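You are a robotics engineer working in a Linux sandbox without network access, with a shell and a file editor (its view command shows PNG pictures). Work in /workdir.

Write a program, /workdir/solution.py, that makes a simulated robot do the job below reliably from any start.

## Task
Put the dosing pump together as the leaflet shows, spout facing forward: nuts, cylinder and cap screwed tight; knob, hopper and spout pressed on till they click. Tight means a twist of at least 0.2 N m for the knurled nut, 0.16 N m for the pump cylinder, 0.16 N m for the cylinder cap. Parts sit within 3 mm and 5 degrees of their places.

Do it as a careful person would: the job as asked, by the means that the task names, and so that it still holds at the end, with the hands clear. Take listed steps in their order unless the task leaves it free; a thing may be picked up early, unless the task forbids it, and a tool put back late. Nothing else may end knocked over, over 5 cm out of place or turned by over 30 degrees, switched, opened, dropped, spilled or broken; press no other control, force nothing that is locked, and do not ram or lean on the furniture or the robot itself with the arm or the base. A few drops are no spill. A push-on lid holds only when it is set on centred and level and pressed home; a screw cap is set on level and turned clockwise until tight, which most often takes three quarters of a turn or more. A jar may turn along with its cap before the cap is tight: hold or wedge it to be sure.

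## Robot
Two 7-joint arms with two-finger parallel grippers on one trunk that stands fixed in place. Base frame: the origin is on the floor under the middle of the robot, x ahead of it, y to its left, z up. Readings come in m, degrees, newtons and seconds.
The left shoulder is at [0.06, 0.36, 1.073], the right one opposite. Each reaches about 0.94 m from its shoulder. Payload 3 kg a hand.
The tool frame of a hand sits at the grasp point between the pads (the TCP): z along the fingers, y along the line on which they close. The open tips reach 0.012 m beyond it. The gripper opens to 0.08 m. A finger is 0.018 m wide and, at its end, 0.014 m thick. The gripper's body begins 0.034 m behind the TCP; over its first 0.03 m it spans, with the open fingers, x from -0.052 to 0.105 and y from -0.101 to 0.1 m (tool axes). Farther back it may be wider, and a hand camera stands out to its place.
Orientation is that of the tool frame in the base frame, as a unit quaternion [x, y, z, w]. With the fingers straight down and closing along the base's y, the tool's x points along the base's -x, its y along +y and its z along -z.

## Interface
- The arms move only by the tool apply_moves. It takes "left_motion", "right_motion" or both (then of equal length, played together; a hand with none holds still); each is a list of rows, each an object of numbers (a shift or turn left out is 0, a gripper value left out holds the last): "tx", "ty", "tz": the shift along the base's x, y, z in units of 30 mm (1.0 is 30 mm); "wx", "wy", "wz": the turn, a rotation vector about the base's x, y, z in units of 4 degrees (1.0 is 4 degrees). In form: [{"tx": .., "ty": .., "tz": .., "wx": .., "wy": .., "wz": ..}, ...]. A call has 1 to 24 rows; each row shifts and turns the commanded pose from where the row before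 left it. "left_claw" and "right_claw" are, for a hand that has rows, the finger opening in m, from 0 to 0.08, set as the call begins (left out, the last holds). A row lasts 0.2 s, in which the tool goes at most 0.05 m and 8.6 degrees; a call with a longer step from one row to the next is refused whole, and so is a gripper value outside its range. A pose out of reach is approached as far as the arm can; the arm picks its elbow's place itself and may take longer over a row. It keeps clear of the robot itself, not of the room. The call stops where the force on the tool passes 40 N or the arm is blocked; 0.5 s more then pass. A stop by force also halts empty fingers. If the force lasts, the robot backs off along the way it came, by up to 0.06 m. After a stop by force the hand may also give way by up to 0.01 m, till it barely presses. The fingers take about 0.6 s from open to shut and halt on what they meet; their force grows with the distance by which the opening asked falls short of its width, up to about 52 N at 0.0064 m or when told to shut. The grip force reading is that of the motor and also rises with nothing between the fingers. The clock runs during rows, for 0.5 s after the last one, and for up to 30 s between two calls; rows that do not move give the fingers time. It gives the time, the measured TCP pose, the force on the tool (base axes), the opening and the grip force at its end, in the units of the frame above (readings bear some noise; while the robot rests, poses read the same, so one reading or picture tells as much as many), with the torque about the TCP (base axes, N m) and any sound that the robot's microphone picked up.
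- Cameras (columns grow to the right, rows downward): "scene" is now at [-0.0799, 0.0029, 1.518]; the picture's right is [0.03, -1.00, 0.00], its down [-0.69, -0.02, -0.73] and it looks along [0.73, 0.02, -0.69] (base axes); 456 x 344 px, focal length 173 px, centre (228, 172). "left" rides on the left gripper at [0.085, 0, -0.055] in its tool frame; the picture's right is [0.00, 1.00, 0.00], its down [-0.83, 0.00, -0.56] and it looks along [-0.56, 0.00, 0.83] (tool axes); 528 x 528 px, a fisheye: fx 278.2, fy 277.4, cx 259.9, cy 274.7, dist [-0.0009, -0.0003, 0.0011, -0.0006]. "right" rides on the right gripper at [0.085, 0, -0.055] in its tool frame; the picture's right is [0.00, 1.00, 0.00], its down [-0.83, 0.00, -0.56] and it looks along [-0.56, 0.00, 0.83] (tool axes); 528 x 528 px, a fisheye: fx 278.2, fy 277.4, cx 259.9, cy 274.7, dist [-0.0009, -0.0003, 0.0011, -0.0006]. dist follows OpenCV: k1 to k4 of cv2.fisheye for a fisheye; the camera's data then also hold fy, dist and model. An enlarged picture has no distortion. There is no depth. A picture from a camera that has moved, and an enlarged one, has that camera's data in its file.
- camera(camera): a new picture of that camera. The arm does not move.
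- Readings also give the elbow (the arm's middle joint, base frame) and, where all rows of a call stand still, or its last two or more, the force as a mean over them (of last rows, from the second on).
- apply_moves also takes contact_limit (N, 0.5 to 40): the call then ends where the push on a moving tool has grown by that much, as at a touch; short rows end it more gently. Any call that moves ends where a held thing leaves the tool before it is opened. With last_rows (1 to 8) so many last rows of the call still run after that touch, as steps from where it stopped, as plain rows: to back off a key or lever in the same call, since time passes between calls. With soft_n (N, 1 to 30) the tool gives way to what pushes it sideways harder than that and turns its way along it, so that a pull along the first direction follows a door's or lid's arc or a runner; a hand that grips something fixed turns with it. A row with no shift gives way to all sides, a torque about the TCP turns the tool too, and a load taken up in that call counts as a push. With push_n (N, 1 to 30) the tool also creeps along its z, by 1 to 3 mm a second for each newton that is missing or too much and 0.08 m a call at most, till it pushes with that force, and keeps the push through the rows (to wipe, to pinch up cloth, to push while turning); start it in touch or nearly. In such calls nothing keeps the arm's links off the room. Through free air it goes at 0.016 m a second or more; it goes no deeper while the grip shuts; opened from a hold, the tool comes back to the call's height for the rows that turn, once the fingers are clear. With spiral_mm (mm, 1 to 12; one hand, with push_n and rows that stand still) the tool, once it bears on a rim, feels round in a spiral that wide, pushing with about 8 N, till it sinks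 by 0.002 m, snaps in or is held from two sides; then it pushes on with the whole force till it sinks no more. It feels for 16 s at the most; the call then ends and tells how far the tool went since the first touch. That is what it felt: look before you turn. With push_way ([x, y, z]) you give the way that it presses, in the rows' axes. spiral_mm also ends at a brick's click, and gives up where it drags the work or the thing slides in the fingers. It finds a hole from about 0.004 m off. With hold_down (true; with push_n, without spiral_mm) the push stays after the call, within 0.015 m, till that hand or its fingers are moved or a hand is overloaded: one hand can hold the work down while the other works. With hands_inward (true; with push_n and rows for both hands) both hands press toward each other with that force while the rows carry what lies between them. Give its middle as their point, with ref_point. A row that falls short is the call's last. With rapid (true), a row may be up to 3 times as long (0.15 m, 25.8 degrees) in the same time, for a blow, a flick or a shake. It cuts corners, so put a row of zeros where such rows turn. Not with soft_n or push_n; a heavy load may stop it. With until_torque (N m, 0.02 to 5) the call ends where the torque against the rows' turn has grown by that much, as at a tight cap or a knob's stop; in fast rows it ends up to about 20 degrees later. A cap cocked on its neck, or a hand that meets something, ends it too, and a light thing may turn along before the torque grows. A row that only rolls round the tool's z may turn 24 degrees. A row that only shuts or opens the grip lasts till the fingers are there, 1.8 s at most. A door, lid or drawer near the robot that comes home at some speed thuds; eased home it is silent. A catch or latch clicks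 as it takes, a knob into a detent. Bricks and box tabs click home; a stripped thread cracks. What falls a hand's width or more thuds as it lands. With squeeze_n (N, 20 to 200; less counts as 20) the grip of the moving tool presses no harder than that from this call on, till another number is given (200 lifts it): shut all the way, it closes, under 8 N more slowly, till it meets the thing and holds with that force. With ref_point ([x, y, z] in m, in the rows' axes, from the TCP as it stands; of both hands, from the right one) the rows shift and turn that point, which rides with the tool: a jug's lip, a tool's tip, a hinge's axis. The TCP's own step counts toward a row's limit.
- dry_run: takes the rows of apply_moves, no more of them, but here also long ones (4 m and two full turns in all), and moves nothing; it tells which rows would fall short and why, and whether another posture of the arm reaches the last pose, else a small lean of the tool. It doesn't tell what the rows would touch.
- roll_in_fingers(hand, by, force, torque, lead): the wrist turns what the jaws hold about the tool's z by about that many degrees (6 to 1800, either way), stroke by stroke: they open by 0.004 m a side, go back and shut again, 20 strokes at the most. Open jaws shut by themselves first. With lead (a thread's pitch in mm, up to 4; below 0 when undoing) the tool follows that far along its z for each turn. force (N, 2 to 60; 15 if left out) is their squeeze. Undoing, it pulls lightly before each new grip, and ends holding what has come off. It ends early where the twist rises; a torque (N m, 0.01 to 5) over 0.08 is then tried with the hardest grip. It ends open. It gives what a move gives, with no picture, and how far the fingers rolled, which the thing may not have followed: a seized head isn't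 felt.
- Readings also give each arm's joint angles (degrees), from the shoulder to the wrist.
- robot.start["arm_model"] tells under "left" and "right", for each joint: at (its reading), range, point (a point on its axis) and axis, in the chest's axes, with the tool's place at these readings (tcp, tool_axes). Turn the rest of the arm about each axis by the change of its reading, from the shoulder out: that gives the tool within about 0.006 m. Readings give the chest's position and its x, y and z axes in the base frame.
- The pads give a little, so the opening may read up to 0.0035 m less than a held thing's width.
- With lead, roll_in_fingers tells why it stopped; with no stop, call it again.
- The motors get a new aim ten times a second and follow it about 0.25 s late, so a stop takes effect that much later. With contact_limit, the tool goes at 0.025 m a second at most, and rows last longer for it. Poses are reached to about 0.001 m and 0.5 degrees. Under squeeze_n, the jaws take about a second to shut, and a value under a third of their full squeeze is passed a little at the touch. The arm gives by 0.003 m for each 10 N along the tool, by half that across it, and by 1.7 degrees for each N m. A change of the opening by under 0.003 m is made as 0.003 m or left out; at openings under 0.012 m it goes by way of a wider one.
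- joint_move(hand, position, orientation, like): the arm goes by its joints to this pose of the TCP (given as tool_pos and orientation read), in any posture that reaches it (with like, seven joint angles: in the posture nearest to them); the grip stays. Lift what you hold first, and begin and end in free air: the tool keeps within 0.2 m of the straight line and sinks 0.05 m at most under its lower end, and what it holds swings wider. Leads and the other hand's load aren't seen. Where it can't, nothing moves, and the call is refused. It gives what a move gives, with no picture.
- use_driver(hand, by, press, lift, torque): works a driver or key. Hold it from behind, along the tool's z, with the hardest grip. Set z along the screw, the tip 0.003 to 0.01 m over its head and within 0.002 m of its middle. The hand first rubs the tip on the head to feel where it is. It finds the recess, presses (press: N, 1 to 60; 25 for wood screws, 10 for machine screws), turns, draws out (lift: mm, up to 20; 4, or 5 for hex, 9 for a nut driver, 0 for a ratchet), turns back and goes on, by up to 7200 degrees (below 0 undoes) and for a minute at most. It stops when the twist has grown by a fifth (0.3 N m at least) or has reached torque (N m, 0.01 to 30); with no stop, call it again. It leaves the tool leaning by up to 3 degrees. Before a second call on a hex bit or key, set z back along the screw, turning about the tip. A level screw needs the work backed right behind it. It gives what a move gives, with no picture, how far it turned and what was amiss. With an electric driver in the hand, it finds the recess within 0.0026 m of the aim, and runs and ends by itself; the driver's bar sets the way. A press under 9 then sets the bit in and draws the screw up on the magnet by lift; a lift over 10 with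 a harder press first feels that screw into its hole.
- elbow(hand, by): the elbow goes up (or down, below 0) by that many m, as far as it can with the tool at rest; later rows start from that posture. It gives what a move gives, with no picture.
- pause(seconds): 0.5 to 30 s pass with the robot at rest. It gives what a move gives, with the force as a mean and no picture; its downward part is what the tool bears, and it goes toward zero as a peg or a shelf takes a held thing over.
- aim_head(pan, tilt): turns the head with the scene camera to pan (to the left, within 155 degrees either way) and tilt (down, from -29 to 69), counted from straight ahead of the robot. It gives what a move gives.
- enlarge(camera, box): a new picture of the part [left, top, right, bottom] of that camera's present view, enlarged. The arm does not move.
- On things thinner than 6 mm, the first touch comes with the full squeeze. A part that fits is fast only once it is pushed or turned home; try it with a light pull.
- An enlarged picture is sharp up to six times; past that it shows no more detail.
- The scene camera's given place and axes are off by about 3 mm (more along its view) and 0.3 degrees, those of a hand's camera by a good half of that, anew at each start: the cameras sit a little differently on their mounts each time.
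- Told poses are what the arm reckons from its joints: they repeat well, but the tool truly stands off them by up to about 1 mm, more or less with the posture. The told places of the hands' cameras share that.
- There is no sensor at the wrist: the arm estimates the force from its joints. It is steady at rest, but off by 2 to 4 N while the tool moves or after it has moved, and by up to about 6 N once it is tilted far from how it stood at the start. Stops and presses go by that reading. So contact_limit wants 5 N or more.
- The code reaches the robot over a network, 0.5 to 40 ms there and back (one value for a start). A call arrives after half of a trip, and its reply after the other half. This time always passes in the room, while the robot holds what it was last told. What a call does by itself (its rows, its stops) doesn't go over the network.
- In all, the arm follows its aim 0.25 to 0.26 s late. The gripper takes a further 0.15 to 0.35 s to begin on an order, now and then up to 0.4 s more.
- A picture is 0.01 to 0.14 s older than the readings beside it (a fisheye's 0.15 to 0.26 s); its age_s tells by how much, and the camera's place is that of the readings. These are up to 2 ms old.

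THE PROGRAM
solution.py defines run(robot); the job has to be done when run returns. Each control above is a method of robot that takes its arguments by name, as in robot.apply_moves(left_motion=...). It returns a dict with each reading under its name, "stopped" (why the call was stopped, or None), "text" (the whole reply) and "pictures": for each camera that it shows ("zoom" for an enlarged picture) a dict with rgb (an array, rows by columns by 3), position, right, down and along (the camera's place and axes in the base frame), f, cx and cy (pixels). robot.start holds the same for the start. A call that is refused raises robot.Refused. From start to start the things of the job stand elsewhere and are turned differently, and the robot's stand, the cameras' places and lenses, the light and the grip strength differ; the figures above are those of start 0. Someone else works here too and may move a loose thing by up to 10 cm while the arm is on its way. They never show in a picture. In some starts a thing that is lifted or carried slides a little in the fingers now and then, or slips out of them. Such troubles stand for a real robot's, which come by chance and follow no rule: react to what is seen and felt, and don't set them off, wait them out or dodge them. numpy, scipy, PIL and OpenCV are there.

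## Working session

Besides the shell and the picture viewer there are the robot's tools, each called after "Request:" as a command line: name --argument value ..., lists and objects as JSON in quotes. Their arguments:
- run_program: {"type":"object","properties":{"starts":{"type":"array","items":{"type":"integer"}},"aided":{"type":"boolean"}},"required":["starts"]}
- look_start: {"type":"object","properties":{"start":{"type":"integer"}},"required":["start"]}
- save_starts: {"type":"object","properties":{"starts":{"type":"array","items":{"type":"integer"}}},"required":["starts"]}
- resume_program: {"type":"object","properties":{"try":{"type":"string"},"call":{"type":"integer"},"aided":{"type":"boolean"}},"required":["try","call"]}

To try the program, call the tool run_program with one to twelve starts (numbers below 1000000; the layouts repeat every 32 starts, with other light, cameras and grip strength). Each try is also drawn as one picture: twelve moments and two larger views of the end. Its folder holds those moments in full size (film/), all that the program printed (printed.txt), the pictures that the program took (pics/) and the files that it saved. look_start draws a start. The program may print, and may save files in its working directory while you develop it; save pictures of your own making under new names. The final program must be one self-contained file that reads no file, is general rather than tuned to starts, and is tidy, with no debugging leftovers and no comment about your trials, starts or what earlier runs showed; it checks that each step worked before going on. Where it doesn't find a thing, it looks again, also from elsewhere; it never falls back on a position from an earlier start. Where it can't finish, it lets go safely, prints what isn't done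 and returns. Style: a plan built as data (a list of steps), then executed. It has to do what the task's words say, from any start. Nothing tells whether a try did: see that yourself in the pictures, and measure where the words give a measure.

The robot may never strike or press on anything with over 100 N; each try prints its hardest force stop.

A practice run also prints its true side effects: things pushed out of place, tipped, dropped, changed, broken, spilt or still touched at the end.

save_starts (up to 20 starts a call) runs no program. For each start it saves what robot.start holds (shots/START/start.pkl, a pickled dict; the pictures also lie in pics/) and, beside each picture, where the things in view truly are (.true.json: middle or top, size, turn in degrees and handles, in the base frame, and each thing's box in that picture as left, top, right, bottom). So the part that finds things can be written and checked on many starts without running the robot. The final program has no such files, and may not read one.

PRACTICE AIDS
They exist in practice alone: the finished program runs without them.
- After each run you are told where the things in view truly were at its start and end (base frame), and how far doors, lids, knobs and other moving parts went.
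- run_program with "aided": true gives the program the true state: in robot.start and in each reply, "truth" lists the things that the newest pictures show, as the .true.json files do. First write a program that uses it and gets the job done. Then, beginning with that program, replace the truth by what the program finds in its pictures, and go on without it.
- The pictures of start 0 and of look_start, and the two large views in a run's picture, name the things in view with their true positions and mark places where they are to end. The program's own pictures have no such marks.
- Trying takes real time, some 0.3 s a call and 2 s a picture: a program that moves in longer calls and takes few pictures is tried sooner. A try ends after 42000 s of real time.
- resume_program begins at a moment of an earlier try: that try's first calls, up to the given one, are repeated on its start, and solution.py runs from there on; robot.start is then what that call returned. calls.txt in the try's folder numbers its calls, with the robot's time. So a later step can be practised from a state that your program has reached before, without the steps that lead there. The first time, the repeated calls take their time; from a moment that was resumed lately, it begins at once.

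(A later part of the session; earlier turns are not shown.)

```bash
cd /workdir; cat dev/p2_arm.py
```

```text
# ---------------------------------------------------------------- the arms

DOWN = np.diag([-1.0, 1.0, -1.0])
ROW_KEYS = ("tx", "ty", "tz", "wx", "wy", "wz")
LEAFLET_LINE = 0.92  # the leaflet stands behind this x
HOPELESS = 20.0      # drawbacks from which on a pose is not used


class Setback(Exception):
    """Something went wrong that another attempt may mend."""


def pointing(yaw, lean=0.0):
    """The tool's rotation with the fingers down, leaning by lean toward the bearing yaw."""
    return turn("z", yaw) @ turn("y", -lean) @ DOWN


def heading(poses):
    return np.degrees(np.arctan2(-poses[..., 0, 1], poses[..., 1, 1]))


def lean_of(pose):
    forward, _, upward = turn("z", -heading(pose)) @ pose[:3, 2]
    return float(np.degrees(np.arctan2(forward, -upward)))


def raised(pose, height):
    return frame(UP * height) @ pose


def drawn_back(poses, distance):
    """Tool poses, each moved backward along its fingers."""
    result = np.array(poses)
    result[..., :3, 3] -= np.asarray(distance)[..., None] * poses[..., :3, 2]
    return result


def difference(start, end):
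    """The shift (m) and the rotation vector (degrees), in base axes, from one pose to another."""
    return end[:3, 3] - start[:3, 3], np.degrees(Rotation.from_matrix(end[:3, :3] @ start[:3, :3].T).as_rotvec())


def carried(poses, points):
    """The points as each of several poses carries them."""
    return np.einsum("nij,pj->npi", poses[:, :3, :3], points) + poses[:, None, :3, 3]


def lattice(xs, ys, zs):
    return np.stack(np.meshgrid(xs, ys, zs), -1).reshape(-1, 3) * MM


def finger_points(width):
    inner = width / 2 / MM
    return np.vstack([lattice((-9, 0, 9), np.outer((-1, 1), (inner, inner + 14 + 0.3 * (12 - z))), z)
                      for z in (12, -3, -18, -33)])


BODY_POINTS = np.vstack([lattice((-21, -10, 0, 10, 21), np.linspace(-101, 101, 21), -34),
                         lattice((-21, 21), np.linspace(-101, 101, 21), -75),
                         lattice((-53, -40, -28), (-16, 0, 16), (-44, -80)),
                         lattice((35, 50, 68, 86, 105), (-15, 0, 15), (-40, -80)),
                         (circle(6)[:, None] * 48 - UP * np.array([[130], [190], [250]])).reshape(-1, 3) * MM])


def beside_and_above(points, posts):
    """How far points are from the sides, and over the tops, of upright posts (rows of x, y, radius, top)."""
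    offsets = points[..., None, :] - posts[:, [0, 1, 3]]
    return np.hypot(offsets[..., 0], offsets[..., 1]) - posts[:, 2], offsets[..., 2]


def gaps(points, posts):
    """How far each set of points keeps from the posts."""
    beside, above = beside_and_above(points, posts)
    apart_both_ways = (beside > 0) & (above > 0)
    return np.where(apart_both_ways, np.hypot(beside, above), np.maximum(beside, above)).min((-1, -2), initial=1.0)


def lack(value, wanted, unit):
    """A cost that grows with how far a value falls short of what is wanted."""
    return (np.maximum(wanted - value, 0) / unit) ** 2


def strain(roll):
    """The cost of a wrist that is turned this far from the middle of its range."""
    return lack(-np.abs(wrapped(roll)), -125, 6)


class Hand:
    """One arm with its gripper and camera; the bench tells what it has to keep clear of."""

    def __init__(self, robot, side, bench):
        self.robot, self.side, self.bench = robot, side, bench
        self.sign = 1 if side == "left" else -1
        self.shoulder = np.array([0.06, 0.36 * self.sign, 1.073])
        self.clicked = False
        self.read(robot.start)
        self.aim = self.pose.copy()
        self.lens = Picture(robot.start["pictures"][side])
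        self.camera = inverse(self.pose) @ self.lens.pose
        self.white = np.ones(3)
        self.load = None

    def read(self, reply):
        rotation = Rotation.from_quat(reply[f"{self.side}_orientation"]).as_matrix()
        self.pose = frame(reply[f"{self.side}_tool_pos"], rotation)
        self.force = np.array(reply[f"{self.side}_force"])
        self.width = reply[f"{self.side}_width"]
        self.wrist = self.sign * (reply[f"{self.side}_joint angles"][6] + 45)
        self.clicked |= "snap" in str(reply.get("heard"))
        return reply

    # ---- what the arm can do

    def easy_yaw(self, places):
        """The tool's yaw that leaves the wrist in the middle of its range."""
        offsets = places - self.shoulder
        return np.degrees(np.arctan2(offsets[..., 1], offsets[..., 0])) - 45 * self.sign

    def roll(self, poses):
        return wrapped(heading(poses) - self.easy_yaw(poses[..., :3, 3]))

    def reach_to_spare(self, poses):
        along = poses[..., :3, 2]
        flange = poses[..., :3, 3] - 0.207 * along - self.shoulder
        return 0.719 - np.hypot((flange * along).sum(-1), np.linalg.norm(np.cross(flange, along), axis=-1) - 0.088)

    def drawbacks(self, poses, width, posts, watched=None):
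        """For each tool pose a cost: for a stretched arm, a wrung wrist, a tight spot and a blocked view."""
        body, outward = carried(poses, BODY_POINTS), poses[:, :2, 3] - self.shoulder[:2]
        low, high = body.min((0, 1)), body.max((0, 1))
        posts = posts[(np.abs(posts[:, :2] - (low + high)[:2] / 2) < (high - low)[:2] / 2 + 0.04).all(1)]
        pointing_out = (poses[:, :2, 2] * outward).sum(1) / np.linalg.norm(outward, axis=1)
        reach = np.minimum(self.reach_to_spare(poses), self.reach_to_spare(raised(poses, 0.18)) + 5 * MM)
        cost = (lack(reach, 16 * MM, 3.3 * MM) + strain(self.roll(poses)) + lack(-pointing_out, -0.65, 0.01)
                + lack(gaps(body, posts), 10 * MM, 2.1 * MM)
                + lack(gaps(carried(poses, finger_points(width)), posts), 5 * MM, 1.5 * MM)
                + lack(self.bench.headroom(body), 10 * MM, 1.4 * MM)
                + lack(LEAFLET_LINE - body[..., 0].max(1), 0, 25 * MM))
        if watched is not None:
            eyes = (poses @ self.camera)[:, None, :3, 3] + 25 * MM * UP
            cost += 4 * (gaps(eyes + (watched - eyes) * np.linspace(0, 0.7, 12)[:, None], posts) < 3 * MM)
        return cost

    # ---- moving

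    def play(self, rows, claw=None, firmly=False, **options):
        """Plays rows and tells whether they were stopped; a stop that wasn't asked for is a setback."""
        may_stop = firmly or any(name in options for name in ("contact_limit", "until_torque", "push_n"))
        if claw is not None:
            options[f"{self.side}_claw"] = float(np.clip(claw, 0, 0.08))
        for first in range(0, len(rows), 24):
            reply = self.read(self.robot.apply_moves(**{f"{self.side}_motion": rows[first:first + 24]}, **options))
            if reply["stopped"]:
                self.aim = self.pose.copy()
                if not may_stop or "left the tool" in reply["stopped"]:
                    raise Setback(reply["stopped"])
                return True
        return False

    def move(self, *poses, stride=0.035, still=0, **options):
        """Goes through the poses on straight lines."""
        rows = []
        for pose in poses:
            shift, rotation = difference(self.aim, pose)
            count = max(1, int(np.ceil(max(np.linalg.norm(shift) / stride, np.linalg.norm(rotation) / 8.3))))
            marks = np.round(np.linspace(0 * shift, shift, count + 1), 4)  # the arm takes shifts to 0.1 mm
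            rows += [dict(zip(ROW_KEYS, np.r_[step / 0.03, rotation / 4 / count].tolist()))
                     for step in np.diff(marks, axis=0)]
            self.aim = frame(place_of(self.aim) + marks[-1], pose[:3, :3])
        return self.play(rows + [{}] * still, **options)

    def rise(self, height, **options):
        return self.move(raised(self.aim, height), **options)

    def wiggle(self, depth, radius, pivot=None, **options):
        """Goes down by depth on a star-shaped path, so that what bears on a rim slips off it.

        With a pivot, the tool mostly swings to and fro about that point."""
        start, count, corners = self.aim, 12, []
        for k in range(1, count):
            offset = turn("z", 154 * k) @ (radius, 0, 0)
            change = frame(offset)
            if pivot is not None:
                change = upright(pivot + 0.3 * offset, np.degrees(offset[0] / apart(pivot, start[:, 3]))) @ frame(-pivot)
            corners.append(raised(change @ start, -depth * k / count))
        return self.move(*corners, raised(start, -depth), stride=1.1 * radius, **options)

    def spin(self, degrees, **options):
        """Sets the fingers, then turns the upright tool clockwise about itself."""
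        count = max(1, int(np.ceil(abs(degrees) / 24)))
        self.aim = frame(place_of(self.aim), turn("z", -degrees) @ self.aim[:3, :3])
        return self.play([{}] + [{"wz": float(-degrees / count / 4)}] * count, **options)

    def resume_aim(self):
        """At rest in free air: takes the measured pose for the commanded one if the two have come apart."""
        shift, rotation = difference(self.aim, self.pose)
        if np.linalg.norm(shift) > 1.5 * MM or np.linalg.norm(rotation) > 0.9:
            self.aim = self.pose.copy()

    def route(self, goal, count):
        """Poses straight across from the present aim to the goal, at no height, that keep the wrist in range."""
        ends = [np.r_[pose[:2, 3], 0, self.roll(pose), lean_of(pose)] for pose in (self.aim, goal)]
        return np.array([frame(way[:3], pointing(self.easy_yaw(way[:3]) + way[3], way[4]))
                         for way in np.linspace(*ends, count)])

    def travel(self, goal, **options):
        """Goes up as far as need be, across and down to the goal, and comes to rest there."""
        points = [BODY_POINTS, finger_points(max(self.width, options.get("claw", 0)))]
        if self.load:
            points.append(moved(self.load.grip, self.load.part.hull()))
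        points = carried(self.route(goal, 24), np.vstack(points))
        beside, above = beside_and_above(points, self.bench.posts())
        height = max(self.aim[2, 3], goal[2, 3], TABLE + 50 * MM - points[..., 2].min(),
                     15 * MM - above[beside < 15 * MM].min(initial=1.0))
        first = 0 if height > self.aim[2, 3] + 4 * MM else 1
        last = 4 if height > goal[2, 3] + 4 * MM else 3
        self.move(*raised(self.route(goal, 4), height)[first:last], goal, still=2, **options)
        self.resume_aim()

    def settle(self, goal):
        """Goes to a near pose as exactly as the arm can."""
        self.move(goal, stride=0.015, still=1)
        shift, rotation = difference(self.pose, goal)
        if np.linalg.norm(shift) > 1.0 * MM or np.linalg.norm(rotation) > 0.4:
            self.aim = frame(place_of(goal) - 0.7 * shift, Rotation.from_rotvec(-0.7 * rotation, True).as_matrix() @ goal[:3, :3])
            self.move(goal, still=1)

    def screw_home(self, torque, pitch):
        """Screws on what is between the fingers; tells whether the twist rose to the torque."""
        reply = self.read(self.robot.roll_in_fingers(hand=self.side, by=900, force=15, torque=torque, lead=pitch))
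        self.aim = self.pose.copy()
        return "torque asked for" in (reply["stopped"] or "")

    def close_on(self, width, squeeze):
        self.move(claw=0, still=2, squeeze_n=squeeze)
        if abs(self.width - width) > 2.5 * MM:
            raise Setback(f"the jaws shut to {self.width / MM:.0f} mm instead of {width / MM:.0f} mm")

    # ---- seeing

    def view(self):
        """The camera's whole view."""
        data = self.robot.camera(camera=self.side)["pictures"][self.side]
        return Picture(data, self.pose @ self.camera, self.white)

    def closeup(self, points):
        """An enlarged picture that takes in these points."""
        pixels = self.lens.project(points, self.pose @ self.camera)
        low, high = pixels.min(0), pixels.max(0)
        half = float(np.clip((high - low).max() / 2, 44, 190))
        middle = np.clip((low + high) / 2, half + 1, 527 - half)
        box = [int(round(v)) for v in (*(middle - half), *(middle + half))]
        data = self.robot.enlarge(camera=self.side, box=box)["pictures"]["zoom"]
        return Picture(data, self.pose @ self.camera, self.white)

    def calibrate(self):
        """Takes the white from the table top, and the camera's seat from where it shows the open fingertips."""
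        self.white = np.ones(3)
        view = self.view()
        plan, shown = view.plan(np.arange(0.58, 0.9, 4 * MM), view.eye[1] + np.arange(-0.3, 0.3, 4 * MM), TABLE)
        brightness = plan[shown].sum(1)
        self.white = np.median(plan[shown][brightness > np.median(brightness)], 0)
        picture = self.closeup(moved(self.pose, lattice(9, (-60, 60), (-10, 15))))
        seen = best(fit(picture, fingertips(self.width), frame(depth * picture.pose[:3, 2]) @ self.pose,
                        [3 * MM] * 3 + [0.15] * 3, slide=7 * MM) for depth in np.arange(-10, 11, 2) * MM)
        if seen.score > 0.5:
            self.camera = inverse(seen.pose) @ picture.pose

    def hides(self, points):
        """Which points lie within the fingers or the palm."""
        x, y, z = np.moveaxis(moved(inverse(self.pose), points), -1, 0)
        depth = np.abs(y) - self.width / 2
        fingers = (np.abs(x) < 0.011) & (z < 0.013) & (depth > -0.0005) & (depth < 0.016 + 0.3 * (0.012 - z))
        return fingers | ((np.abs(x) < 0.023) & (np.abs(y) < 0.103) & (z < -0.033))
```

```bash
cd /workdir; sed -n 1,480p dev/p3_job.py
```

```text
# ---------------------------------------------------------------- the parts and the bench

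@dataclass(frozen=True)
class Grip:
    """How a kind of part is held, in mm, N and degrees."""
    height: float        # of the TCP over the part's foot
    width: float         # what the jaws read on it
    opening: float       # on the way to it
    squeeze: float
    leans: tuple
    ways: tuple = (0,)   # the tool's yaws on the part
    shift: float = 0.0   # of the TCP from the part's axis, along the way
    spare: float = 10.5  # by how much the fingers may stay short of it
    waists: tuple = ()   # the heights at which it is taken from the side, if not the same

    def holds(self):
        """The tool's poses in the part's frame."""
        return [frame(turn("z", way) @ (self.shift, 0, self.height) * MM, pointing(way, lean) @ turn("z", flip))
                for way in self.ways for lean in self.leans for flip in (0, 180)]


FLAT, LOW, TALL = (0, -10, 10), (0, 10, 20), (0, 10, 20, 30, 40)
GRIPS = {
    "block": Grip(24, 48, 64, 200, FLAT),
    "gasket": Grip(3, 47.4, 64, 20, (0,)),
    "cover": Grip(20, 48, 64, 200, FLAT),
    "hopper": Grip(84, 54.6, 75, 30, TALL, waists=(78,)),
    "knob": Grip(16, 24.7, 45, 30, LOW),
    "spout": Grip(48.5, 18.5, 38, 40, LOW, (45, 135), 5.5),
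    "seat": Grip(22, 23, 45, 30, LOW),
    "piston": Grip(85, 9.3, 35, 30, TALL, waists=(50, 70)),
    "cylinder": Grip(68, 33.4, 55, 30, TALL, waists=(45, 62)),
    "cap": Grip(17, 41, 60, 30, LOW),
    "nut": Grip(16, 27, 48, 30, LOW),
    "ball": Grip(18.5, 14.6, 35, 20, (0,), spare=1),
}
PAIRED = ("seat", "ball", "nut")
# The rests that parts have in their trays: offset along the part, length, breadth and height (mm).
RESTS = {
    "ball": [(0, 24, 24, 5)],
    "spout": [(0, 24, 24, 10)],
    "hopper": [(0, 28, 28, 10)],
    "piston": [(0, 37, 37, 8)],
    "cylinder": [(0, 37, 37, 8)],
    "gasket": [(u, 10, 36, 12) for u in (-75, -25, 25, 75)],
}
STUD_STAGES = (74, 62)  # heights (mm) just under the studs' tips and under the step where their threads end


@dataclass(eq=False)
class Part:
    kind: str
    pose: np.ndarray
    fast: bool = False   # it has clicked home
    stray: bool = False  # it has left its place in the tray, and may rest in any posture
    snags: tuple = ()    # the tool's poses in which taking it has failed

    @property
    def model(self):
        return MODELS[self.kind]

    @property
    def fallen(self):
        return tilt_of(self.pose) > 32

    def spine(self):
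        half = max(self.model.length / 2 - self.model.breadth, 0) / MM
        return lattice(np.linspace(-half, half, 1 + int(half / 10)), 0, 0)

    def core(self, levels):
        """Points in its own frame, on so many levels from its top down, that it keeps within its breadth of."""
        spine = lattice(0, (0, -20, -40), 0) if self.kind == "spout" else self.spine()
        return (spine + UP * np.linspace(self.model.height, 0, levels)[:, None, None]).reshape(-1, 3)

    def hull(self):
        return (self.core(2)[:, None] + circle(8) * self.model.breadth).reshape(-1, 3)

    def posts(self, base=np.eye(4)):
        """Upright posts that cover it: rows of x, y, radius and top."""
        pose, breadth = base @ self.pose, self.model.breadth
        slope = np.hypot(*pose[:2, 2])
        levels = 1 + int(self.model.height * slope / (12 * MM)) + self.fallen
        return [(x, y, breadth, z + slope * breadth) for x, y, z in moved(pose, self.core(levels))]

    def holds(self):
        """The tool's poses, in its frame, in which it could be taken, sorted by how they lean to its axis."""
        grip = GRIPS[self.kind]
        if not self.fallen:
            turns = np.array([upright((0, 0, 0), yaw) for yaw in np.arange(0, 360, self.model.period or 15)])
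            return [turns @ hold for hold in grip.holds()]
        level = inverse(self.pose) @ frame(place_of(self.pose), turn("ZY", (yaw_of(self.pose[:, 2:]), tilt_of(self.pose))))
        turns = np.array([level @ upright((0, 0, 0), yaw) for yaw in range(0, 360, 15)])
        grips = [replace(grip, leans=range(0, 51, 10))]
        grips += [replace(grip, leans=range(55, 121, 5), height=waist) for waist in grip.waists or [grip.height]]
        if self.model.squat:
            grips += [replace(grip, leans=range(125, 181, 5), height=self.model.height / MM - grip.height)]
        return [turns @ hold for each in grips for hold in replace(each, ways=(0,), shift=0).holds()]


@dataclass
class Load:
    part: Part
    grip: np.ndarray  # the part's pose in the tool's frame
    goal: np.ndarray = None  # its pose, in the stand's frame, where it is to be let go, if it is to be mounted
    tries: int = 0


def flat(place):
    return complex(place[0], place[1])


def outside(pose, points, length=MODELS["tray"].length, breadth=2 * MODELS["tray"].breadth):
    """How far points of the table, given as complex numbers, lie outside a rectangle, such as a tray."""
    local = (points - flat(place_of(pose))) / flat(pose[:, 0])
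    return np.maximum(np.abs(local.real) - length / 2, np.abs(local.imag) - breadth / 2)


def around(place, reach):
    return np.array([(place[0] - reach, place[0] + reach), (place[1] - reach, place[1] + reach)])


def alike(pose, other, distance, degrees):
    """Whether two poses have about the same place and axis."""
    return apart(place_of(pose), place_of(other)) < distance and tilt_of(inverse(pose) @ other) < degrees


def group(shapes, paint=()):
    """Shapes that are fitted as one; they lie within the room of the finished pump."""
    return Model(shapes, paint, 0.0, 0.19, 0.06, 0.24)


def any_of(*tests):
    return lambda points: np.any([test(points) for test in tests], 0)


class Bench:
    """What is known of the things on the table, and how the hands look for them."""

    def __init__(self, robot):
        self.hands = self.left, self.right = Hand(robot, "left", self), Hand(robot, "right", self)
        self.busy = None
        self.stand = None
        self.stand_moved = False
        self.loose = []
        self.fitted = []  # with their poses in the stand's frame
        self.last_seen = {}
        self.misses = []  # sightings that a closer look didn't bear out
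        self.trays = {}
        self.terraces = []  # low rectangles, each over those before it: pose, length, breadth and top
        self.front = 0.57

    def site(self, u, height):
        return self.stand @ frame((u * MM, 0, height * MM))

    def posts(self, *without):
        posts = [post for part in self.loose if part not in without for post in part.posts()]
        if self.stand is not None:
            posts += [post for part in self.fitted if part not in without for post in part.posts(self.stand)]
            posts += [(x, y, 4 * MM, z) for x, y, z in moved(self.stand, lattice((-STUD, STUD), 0, 79))]
        return np.array(posts).reshape(-1, 4)

    def assembly(self, without=None):
        parts = [Placed(part.model, part.pose) for part in self.fitted if part is not without]
        return group([MODELS["stand"]] + parts, MODELS["stand"].paint)

    def in_tray(self, place, inset=0.0):
        return any(outside(tray, flat(place)) < -inset for tray in self.trays.values())

    def headroom(self, points):
        """How far each set of points keeps above the table, the trays, their rests and the stand's plate."""
        spots, ground = points[..., 0] + 1j * points[..., 1], np.full(points.shape[:-1], TABLE)
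        plate = [] if self.stand is None else [(self.stand, 244 * MM, 124 * MM, TABLE + MODELS["stand"].face)]
        for pose, length, breadth, top in self.terraces + plate:
            ground[outside(pose, spots, length, breadth) < 0] = top
        return (points[..., 2] - ground).min(-1)

    def floor(self, place):
        """The height on which a loose part lies there."""
        if self.in_tray(place):
            return TRAY
        if self.stand is None:
            return TABLE
        u, v, _ = np.abs(moved(inverse(self.stand), (*place[:2], 0)))
        layers = [Part("stand", frame())] + self.fitted
        return TABLE + max((part.pose[2, 3] + part.model.face for part in layers
                            if u < part.model.length / 2 and v < part.model.breadth), default=0.0)

    # ---- sharing the room

    def use(self, hand):
        """Gives the room over the table to this hand."""
        if self.busy not in (hand, None):
            self.park(self.busy)
        self.busy = hand
        return hand

    @staticmethod
    def park(hand):
        place = np.array([0.5, 0.42 * hand.sign, 1.0])
        hand.travel(frame(place, pointing(hand.easy_yaw(place) + np.clip(hand.roll(hand.aim), -90, 90))))

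    def overlook(self, spot):
        """Brings a free hand to where its camera overlooks this spot of the table."""
        hand = self.use(min(self.hands, key=lambda h: apart(h.shoulder, spot) + bool(h.load) - 0.1 * (h is self.busy)))
        way = np.array([spot[0] - 0.04, spot[1]]) - hand.shoulder[:2]
        way *= min(1.0, 0.76 / np.linalg.norm(way))
        hand.travel(frame((*hand.shoulder[:2] + way, 1.01), pointing(0)), claw=0.08)
        return hand

    def lookouts(self, near):
        """Looks from over this spot first, then from over all the others."""
        others = [(x, y) for x in (0.66, 0.84) for y in (-0.45, -0.2, 0.05, 0.3, 0.55)]
        for spot in [near] + sorted(others, key=lambda spot: apart(spot, near)):
            yield self.overlook(spot), around(spot, 0.17)

    # ---- finding

    def note_tray(self, hand, picture):
        area = around((0.75, picture.eye[1]), 0.18)
        seen = best(detect(picture, MODELS["tray"], area, lambda _: TABLE, np.arange(0, 180, 3.0), 3, hand.hides))
        if seen.score < 0.15:
            raise Setback("no tray is in view")
        self.trays[hand.side] = seen.pose
        self.terraces += [(seen.pose, 286 * MM, 246 * MM, TABLE + 11 * MM), (seen.pose, 264 * MM, 224 * MM, TRAY)]
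        return seen.pose

    def note_rests(self, tray):
        for part in self.loose:
            if outside(tray, flat(place_of(part.pose))) < 0:
                pose = part.pose if part.model.length else frame(place_of(part.pose), tray[:3, :3])
                self.terraces += [(pose @ frame((u * MM, 0, 0)), length * MM, breadth * MM, TRAY + height * MM)
                                  for u, length, breadth, height in RESTS.get(part.kind, ())]

    def note_front(self, picture):
        xs = np.arange(0.45, 0.65, 3 * MM)
        plan, shown = picture.plan(xs, picture.eye[1] + np.arange(-0.2, 0.2, 5 * MM), TABLE)
        on_table = (likeness(plan, "table") * shown).mean(1)
        self.front = xs[np.argmax(on_table[4:] - on_table[:-4]) + 2]

    def missing(self, kind):
        known = self.loose + self.fitted + [hand.load.part for hand in self.hands if hand.load]
        return (2 if kind in PAIRED else 1) - sum(part.kind == kind for part in known)

    def scan(self, hand, kinds, area, stray=False):
        """Notes the parts of these kinds within the area that aren't known yet."""
        area[0] = np.clip(area[0], self.front, LEAFLET_LINE + 0.05)
        if MODELS[kinds[0]].length:
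            views = [(hand.view(), area)]
        else:
            heights = np.array([TABLE, TRAY + max(MODELS[kind].height for kind in kinds)]) / MM
            halves = [[(low, (low + high) / 2), ((low + high) / 2, high)] for low, high in area]
            tiles = [np.array([xs, ys]) for xs in halves[0] for ys in halves[1]]
            views = [(hand.closeup(lattice(*(tile + (-0.02, 0.02)) / MM, heights)), tile) for tile in tiles]
        eye = views[0][0].eye
        for kind in kinds:
            floor = (lambda _: TRAY + 12 * MM) if kind == "gasket" and not stray else self.floor
            sightings = [seen for picture, tile in views for seen in
                         (detect_stray if stray else detect)(picture, MODELS[kind], tile, floor, hidden=hand.hides)]
            for seen in sorted(sightings, key=lambda seen: -seen.score - 0.25 * self.in_tray(seen.pose[:, 3], 20 * MM)):
                part, posts = Part(kind, seen.pose, stray=stray), self.posts()
                face = moved(part.pose, UP * part.model.face)
                in_the_clear = gaps(np.linspace(face, eye, 60), posts[posts[:, 3] > face[2] - 6 * MM]) > 3 * MM
                mistaken = any(miss.kind == kind and alike(miss.pose, part.pose, 8 * MM, 25) for miss in self.misses)
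                if seen.score > (0.45 if stray else 0.3) and in_the_clear and not mistaken and self.missing(kind):
                    self.loose.insert(0 if stray else len(self.loose), part)

    def find(self, kind):
        """A loose part of this kind; while one is missing, the table is searched for it."""
        if self.missing(kind):
            for hand, area in self.lookouts(self.last_seen.get(kind, (0.76, 0.35 if MODELS[kind].length else -0.25))):
                self.scan(hand, [kind], area, stray=True)
                if not self.missing(kind):
                    break
        for part in self.loose:
            if part.kind == kind:
                return part
        self.misses.clear()
        raise Setback(f"the {kind} is nowhere to be seen")

    def fit_stand(self, picture, guess, hidden, without=None):
        """Fits the stand with what is on it, from a few turns of the guess."""
        model, spread = self.assembly(without), (5 * MM, 5 * MM, 0.3 * MM, 0.02, 0.02, 2)
        return max((fit(picture, model, guess @ upright((0, 0, 0), yaw), spread, 6 * MM, hidden) for yaw in (0, -1.6, 1.6)),
                   key=lambda seen: seen.support)

    def find_stand(self):
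        known = [] if self.stand is None else [self.stand]
        for hand, area in self.lookouts(place_of(known[0]) if known else (0.75, 0.06)):
            picture = hand.view()
            poses = known + upright_guesses(picture, MODELS["stand"], area, TABLE, np.arange(0, 360, 4.0), 3)
            seen = best(self.fit_stand(picture, pose, hand.hides) for pose in poses)
            if seen.score > 0.35:
                self.stand, self.stand_moved = upright((*seen.pose[:2, 3], TABLE), yaw_of(seen.pose)), False
                return
        raise Setback("the stand is nowhere to be seen")

    # ---- measuring from close by

    def measure_loose(self, hand, part):
        """Measures a part from over it, and forgets it if it is gone."""
        model, before = part.model, part.pose
        picture, middle = hand.closeup(model.box(before, 20 * MM)), middle_of(model, before)
        if part.stray:
            found = detect_stray(picture, model, around(middle, 20 * MM), self.floor, hand.hides)
            if part.kind != "ball":
                found.append(fit_fallen(picture, model, before, self.floor, hand.hides))
        else:
            yaws = yaw_of(before) + np.array([0, -4, 4, -8, 8, -12, 12] if model.period else [0])
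            found = detect(picture, model, around(middle, 20 * MM), lambda _: before[2, 3], yaws, 2, hand.hides)
            found.append(fit(picture, model, before, hidden=hand.hides))
        twins = [other.pose for other in self.loose if other.kind == part.kind and other is not part]
        seen = best(seen for seen in found if not any(alike(seen.pose, twin, 8 * MM, 180) for twin in twins))
        self.last_seen[part.kind] = middle
        if seen.score < (0.45 if part.stray else 0.33):
            self.loose.remove(part)
            self.misses.append(part)
            raise Setback(f"the {part.kind} is not where it was")
        part.pose = turned_like(model, seen.pose, before)
        if not part.stray:
            part.pose[2, 3] = before[2, 3]
        if apart(middle, middle_of(model, part.pose)) > 8 * MM or np.linalg.norm(difference(before, part.pose)[1]) > 14:
            part.stray = True
            raise Setback(f"the {part.kind} lies otherwise than thought")

    @staticmethod
    def measure_load(hand):
        """Measures how the part sits in the fingers, where it may have slid or swung."""
        model, guess = hand.load.part.model, hand.pose @ hand.load.grip
        picture = hand.closeup(model.box(guess, 12 * MM))
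        tilt = 2.5 if hand.load.part.stray else max(0.3, model.height / (80 * MM))
        if model.length:
            spread = (3 * MM, 0.5 * MM, 3 * MM, 0.3, 3, 0.5)
            changes = [(0, 0, z * MM, 0, swing, 0) for z in (0, -4, -8) for swing in (0, -3, 3)]
        else:
            spread = (2 * MM, 2 * MM, 0.05 * MM, tilt, tilt, 3 if model.period else 1e-3)
            changes = [(0, 0, z * MM, 0, 0, 0) for z in (0, 2, 3, 4, *range(-2, -11, -1))]

        def merit(seen):
            shift = (place_of(seen.pose) - place_of(guess)) / MM
            return seen.support - 0.08 * np.hypot(*shift[:2]) - 0.05 * (abs(shift[2]) > 1.5)

        seen = max((fit(picture, model, guess @ twist(change), spread, 2 * MM, hand.hides) for change in changes), key=merit)
        if seen.support < 0.25:
            raise Setback(f"the {hand.load.part.kind} can't be made out in the fingers")
        hand.load.grip = inverse(hand.pose) @ seen.pose

    def screens(self, hand):
        """What hides the stand from a hand's camera."""
        if not hand.load:
            return hand.hides
        return any_of(hand.hides, Placed(hand.load.part.model, hand.pose @ hand.load.grip).contains)

    def measure_stand(self, hand, points, without=None):
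        """Measures the stand, with what is on it, by the edges near these points; gives the picture."""
        picture, hidden = hand.closeup(points), self.screens(hand)
        if without:
            hidden = any_of(hidden, Placed(without.model, self.stand @ without.pose).contains)
        seen = self.fit_stand(picture, self.stand, hidden, without)
        if seen.support < 0.33:
            self.stand_moved = True
            raise Setback("the stand is not where it was")
        self.stand = upright((*seen.pose[:2, 3], TABLE), yaw_of(seen.pose))
        return picture

    def inspect(self, hand, part):
        """Where a part truly sits on the stand, from over it; None if it isn't there."""
        model, expected = part.model, self.stand @ part.pose
        picture = hand.closeup(model.box(expected, 18 * MM))
        if part.kind == "ball":
            crown = replace(model, paint=model.paint[:1])
            return expected if colour_agreement(picture, crown, expected, hand.hides) > 0.15 else None
        hidden = any_of(hand.hides, Placed(self.assembly(part), self.stand).contains)
        spread = (MM, MM, 3 * MM, 1, 3 if model.length else 1, 3 if model.period else 1e-3)
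        changes = [(0, 0, z * MM, 0, swing, 0) for z in (0, 4, 8, 13, 19, 26)
                   for swing in ((0, -3, 3) if model.length and z else (0,))]
        seen = max((fit(picture, model, expected @ twist(change), spread, 3 * MM, hidden) for change in changes),
                   key=lambda seen: seen.support - 0.05 * apart(place_of(seen.pose), place_of(expected)) / MM)
        return seen.pose if seen.support > (0.45 if seen.colour > 0.3 else 0.6) else None

    # ---- after a setback

    def recover(self):
        """Frees the working hand, notes where a load that it has lost may be, and finds the stand if need be."""
        hand = self.busy
        if hand is None:
            return
        load = hand.load
        if load and abs(hand.width - GRIPS[load.part.kind].width * MM) > 3 * MM:
            self.last_seen[load.part.kind], hand.load = place_of(hand.pose), None
            if load.goal is not None and alike(hand.pose @ load.grip, self.stand @ load.goal, 8 * MM, 15):
                self.fitted.append(Part(load.part.kind, load.goal))
        if not hand.load:
            hand.move(claw=hand.width + 12 * MM, still=1)
        hand.move(raised(hand.pose, 30 * MM), contact_limit=20, still=2)
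        hand.resume_aim()
        if self.stand_moved:
            self.find_stand()


# ---------------------------------------------------------------- taking parts up and setting them down

def shortfall(bench, part, poses):
    """How far the fingers have to stay back from these poses to keep clear of the ground."""
    tips = np.vstack([finger_points(width * MM)[:12] for width in (GRIPS[part.kind].opening, GRIPS[part.kind].width)])
    back = np.zeros(len(poses))
    for _ in range(2):
        lacking = 1.2 * MM - bench.headroom(carried(drawn_back(poses, back), tips))
        back += np.maximum(lacking, 0) / np.maximum(-poses[:, 2, 2], 0.3)
    return back


def cost_of_taking(bench, hand, part, holds, posts):
    poses, grip = part.pose @ holds, GRIPS[part.kind]
    back = shortfall(bench, part, poses)
    cost = hand.drawbacks(drawn_back(poses, back), grip.opening * MM, posts, moved(part.pose, UP * part.model.face))
    for snag in part.snags:
        cost += 6 * (poses[:, :3, 1] @ snag[:3, 1]) ** 12
    return cost + (back / (7 * MM)) ** 2 + lack(-back, -grip.spare * MM, 0.4 * MM) + np.abs(hand.roll(poses) - hand.wrist) / 200


def pick_up(bench, hand, part, hold):
    grip = GRIPS[part.kind]
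    over = 110 if part.model.length else 60 if part.fallen else 45
    bench.use(hand).travel(raised(part.pose @ hold, over * MM), claw=grip.opening * MM)
    bench.measure_loose(hand, part)
    grasp = drawn_back(part.pose @ hold, shortfall(bench, part, (part.pose @ hold)[None])[0])
    near = drawn_back(grasp, 15 * MM if part.fallen else 0)
    hand.move(raised(near, 30 * MM))
    try:
        hand.move(near, grasp, contact_limit=8)
        if (place_of(part.pose @ hold) - place_of(hand.pose)) @ grasp[:3, 2] > (grip.spare + 2.5) * MM:
            raise Setback(f"the fingers met something on the way to the {part.kind}")
        hand.close_on(grip.width * MM, grip.squeeze)
    except Setback:
        part.stray, part.snags = True, (*part.snags, grasp)
        raise
    held = inverse(hand.pose) @ part.pose
    held[1, 3] -= moved(held, UP * hold[2, 3])[1]
    bench.loose.remove(part)
    hand.load = Load(part, held)
    hand.rise(20 * MM, stride=10 * MM)


def free_spots(bench, hand, part):
    """The roomiest flat places in and between the trays that the hand reaches, with a cost for each."""
    cell, (right, left) = 5 * MM, sorted(tray[1, 3] for tray in bench.trays.values())
    xs, ys = np.arange(bench.front, LEAFLET_LINE, cell), np.arange(right - 0.18, left + 0.18, cell)
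    grid = np.stack(np.broadcast_arrays(xs[:, None], ys[None, :], 0.0), -1)
    ground, spots = -bench.headroom(grid[:, :, None]), grid[..., 0] + 1j * grid[..., 1]
    in_tray = np.min([outside(tray, spots) for tray in bench.trays.values()], 0) < 0
    free = (ground < TRAY + MM) & (in_tray | ((right < ys) & (ys < left)))
    for x, y, radius, _ in bench.posts(part):
        free &= np.abs(spots - complex(x, y)) > radius + 8 * MM
    room = cell * cv2.distanceTransform(np.pad(free, 1).astype(np.uint8), cv2.DIST_L2, 5)[1:-1, 1:-1] - part.model.breadth
    cost = (lack(room, 30 * MM, 12 * MM) + lack(room, 8 * MM, MM) + 1.0 * ~in_tray - room / (50 * MM)
            + lack(-np.abs(spots - flat(hand.shoulder)), -0.68, 35 * MM) + ~in_tray * lack(xs - bench.front, 0.1, 0.02)[:, None])
    found = []
    for _ in range(16 if part.model.length else 6):
        index = np.unravel_index(np.argmin(cost), cost.shape)
        found.append((grid[index] + UP * ground[index], cost[index]))
        cost[np.abs(spots - spots[index]) < 40 * MM] = np.inf
    return found


def way_down(bench, hand, part, grip, spots):
    """The cost and the tool's pose of the best way to let go of a part that is held so.

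    It is to stand; where the hand can't lean far enough for that, it is laid with its top toward the arm."""
    model, posts, width = part.model, bench.posts(part), (GRIPS[part.kind].width + 10) * MM
    erect = np.degrees(np.arctan2(-grip[0, 2], -grip[2, 2]))
    places = np.array([upright(place, yaw) for place, _ in spots for yaw in range(0, 360, 15)])
    fixed = np.repeat([cost for _, cost in spots], 24)
    options = [(np.inf, None)]
    for lying in (0, -90, 90) if model.coat else (0,):
        for slant in (0, -8, 8, -16, 16, -24, 24) if model.squat and model.coat else (0,):
            lean = wrapped(erect + lying + slant)
            if not -82 < lean < 35 or abs(lean) > abs(lean - slant):
                continue
```

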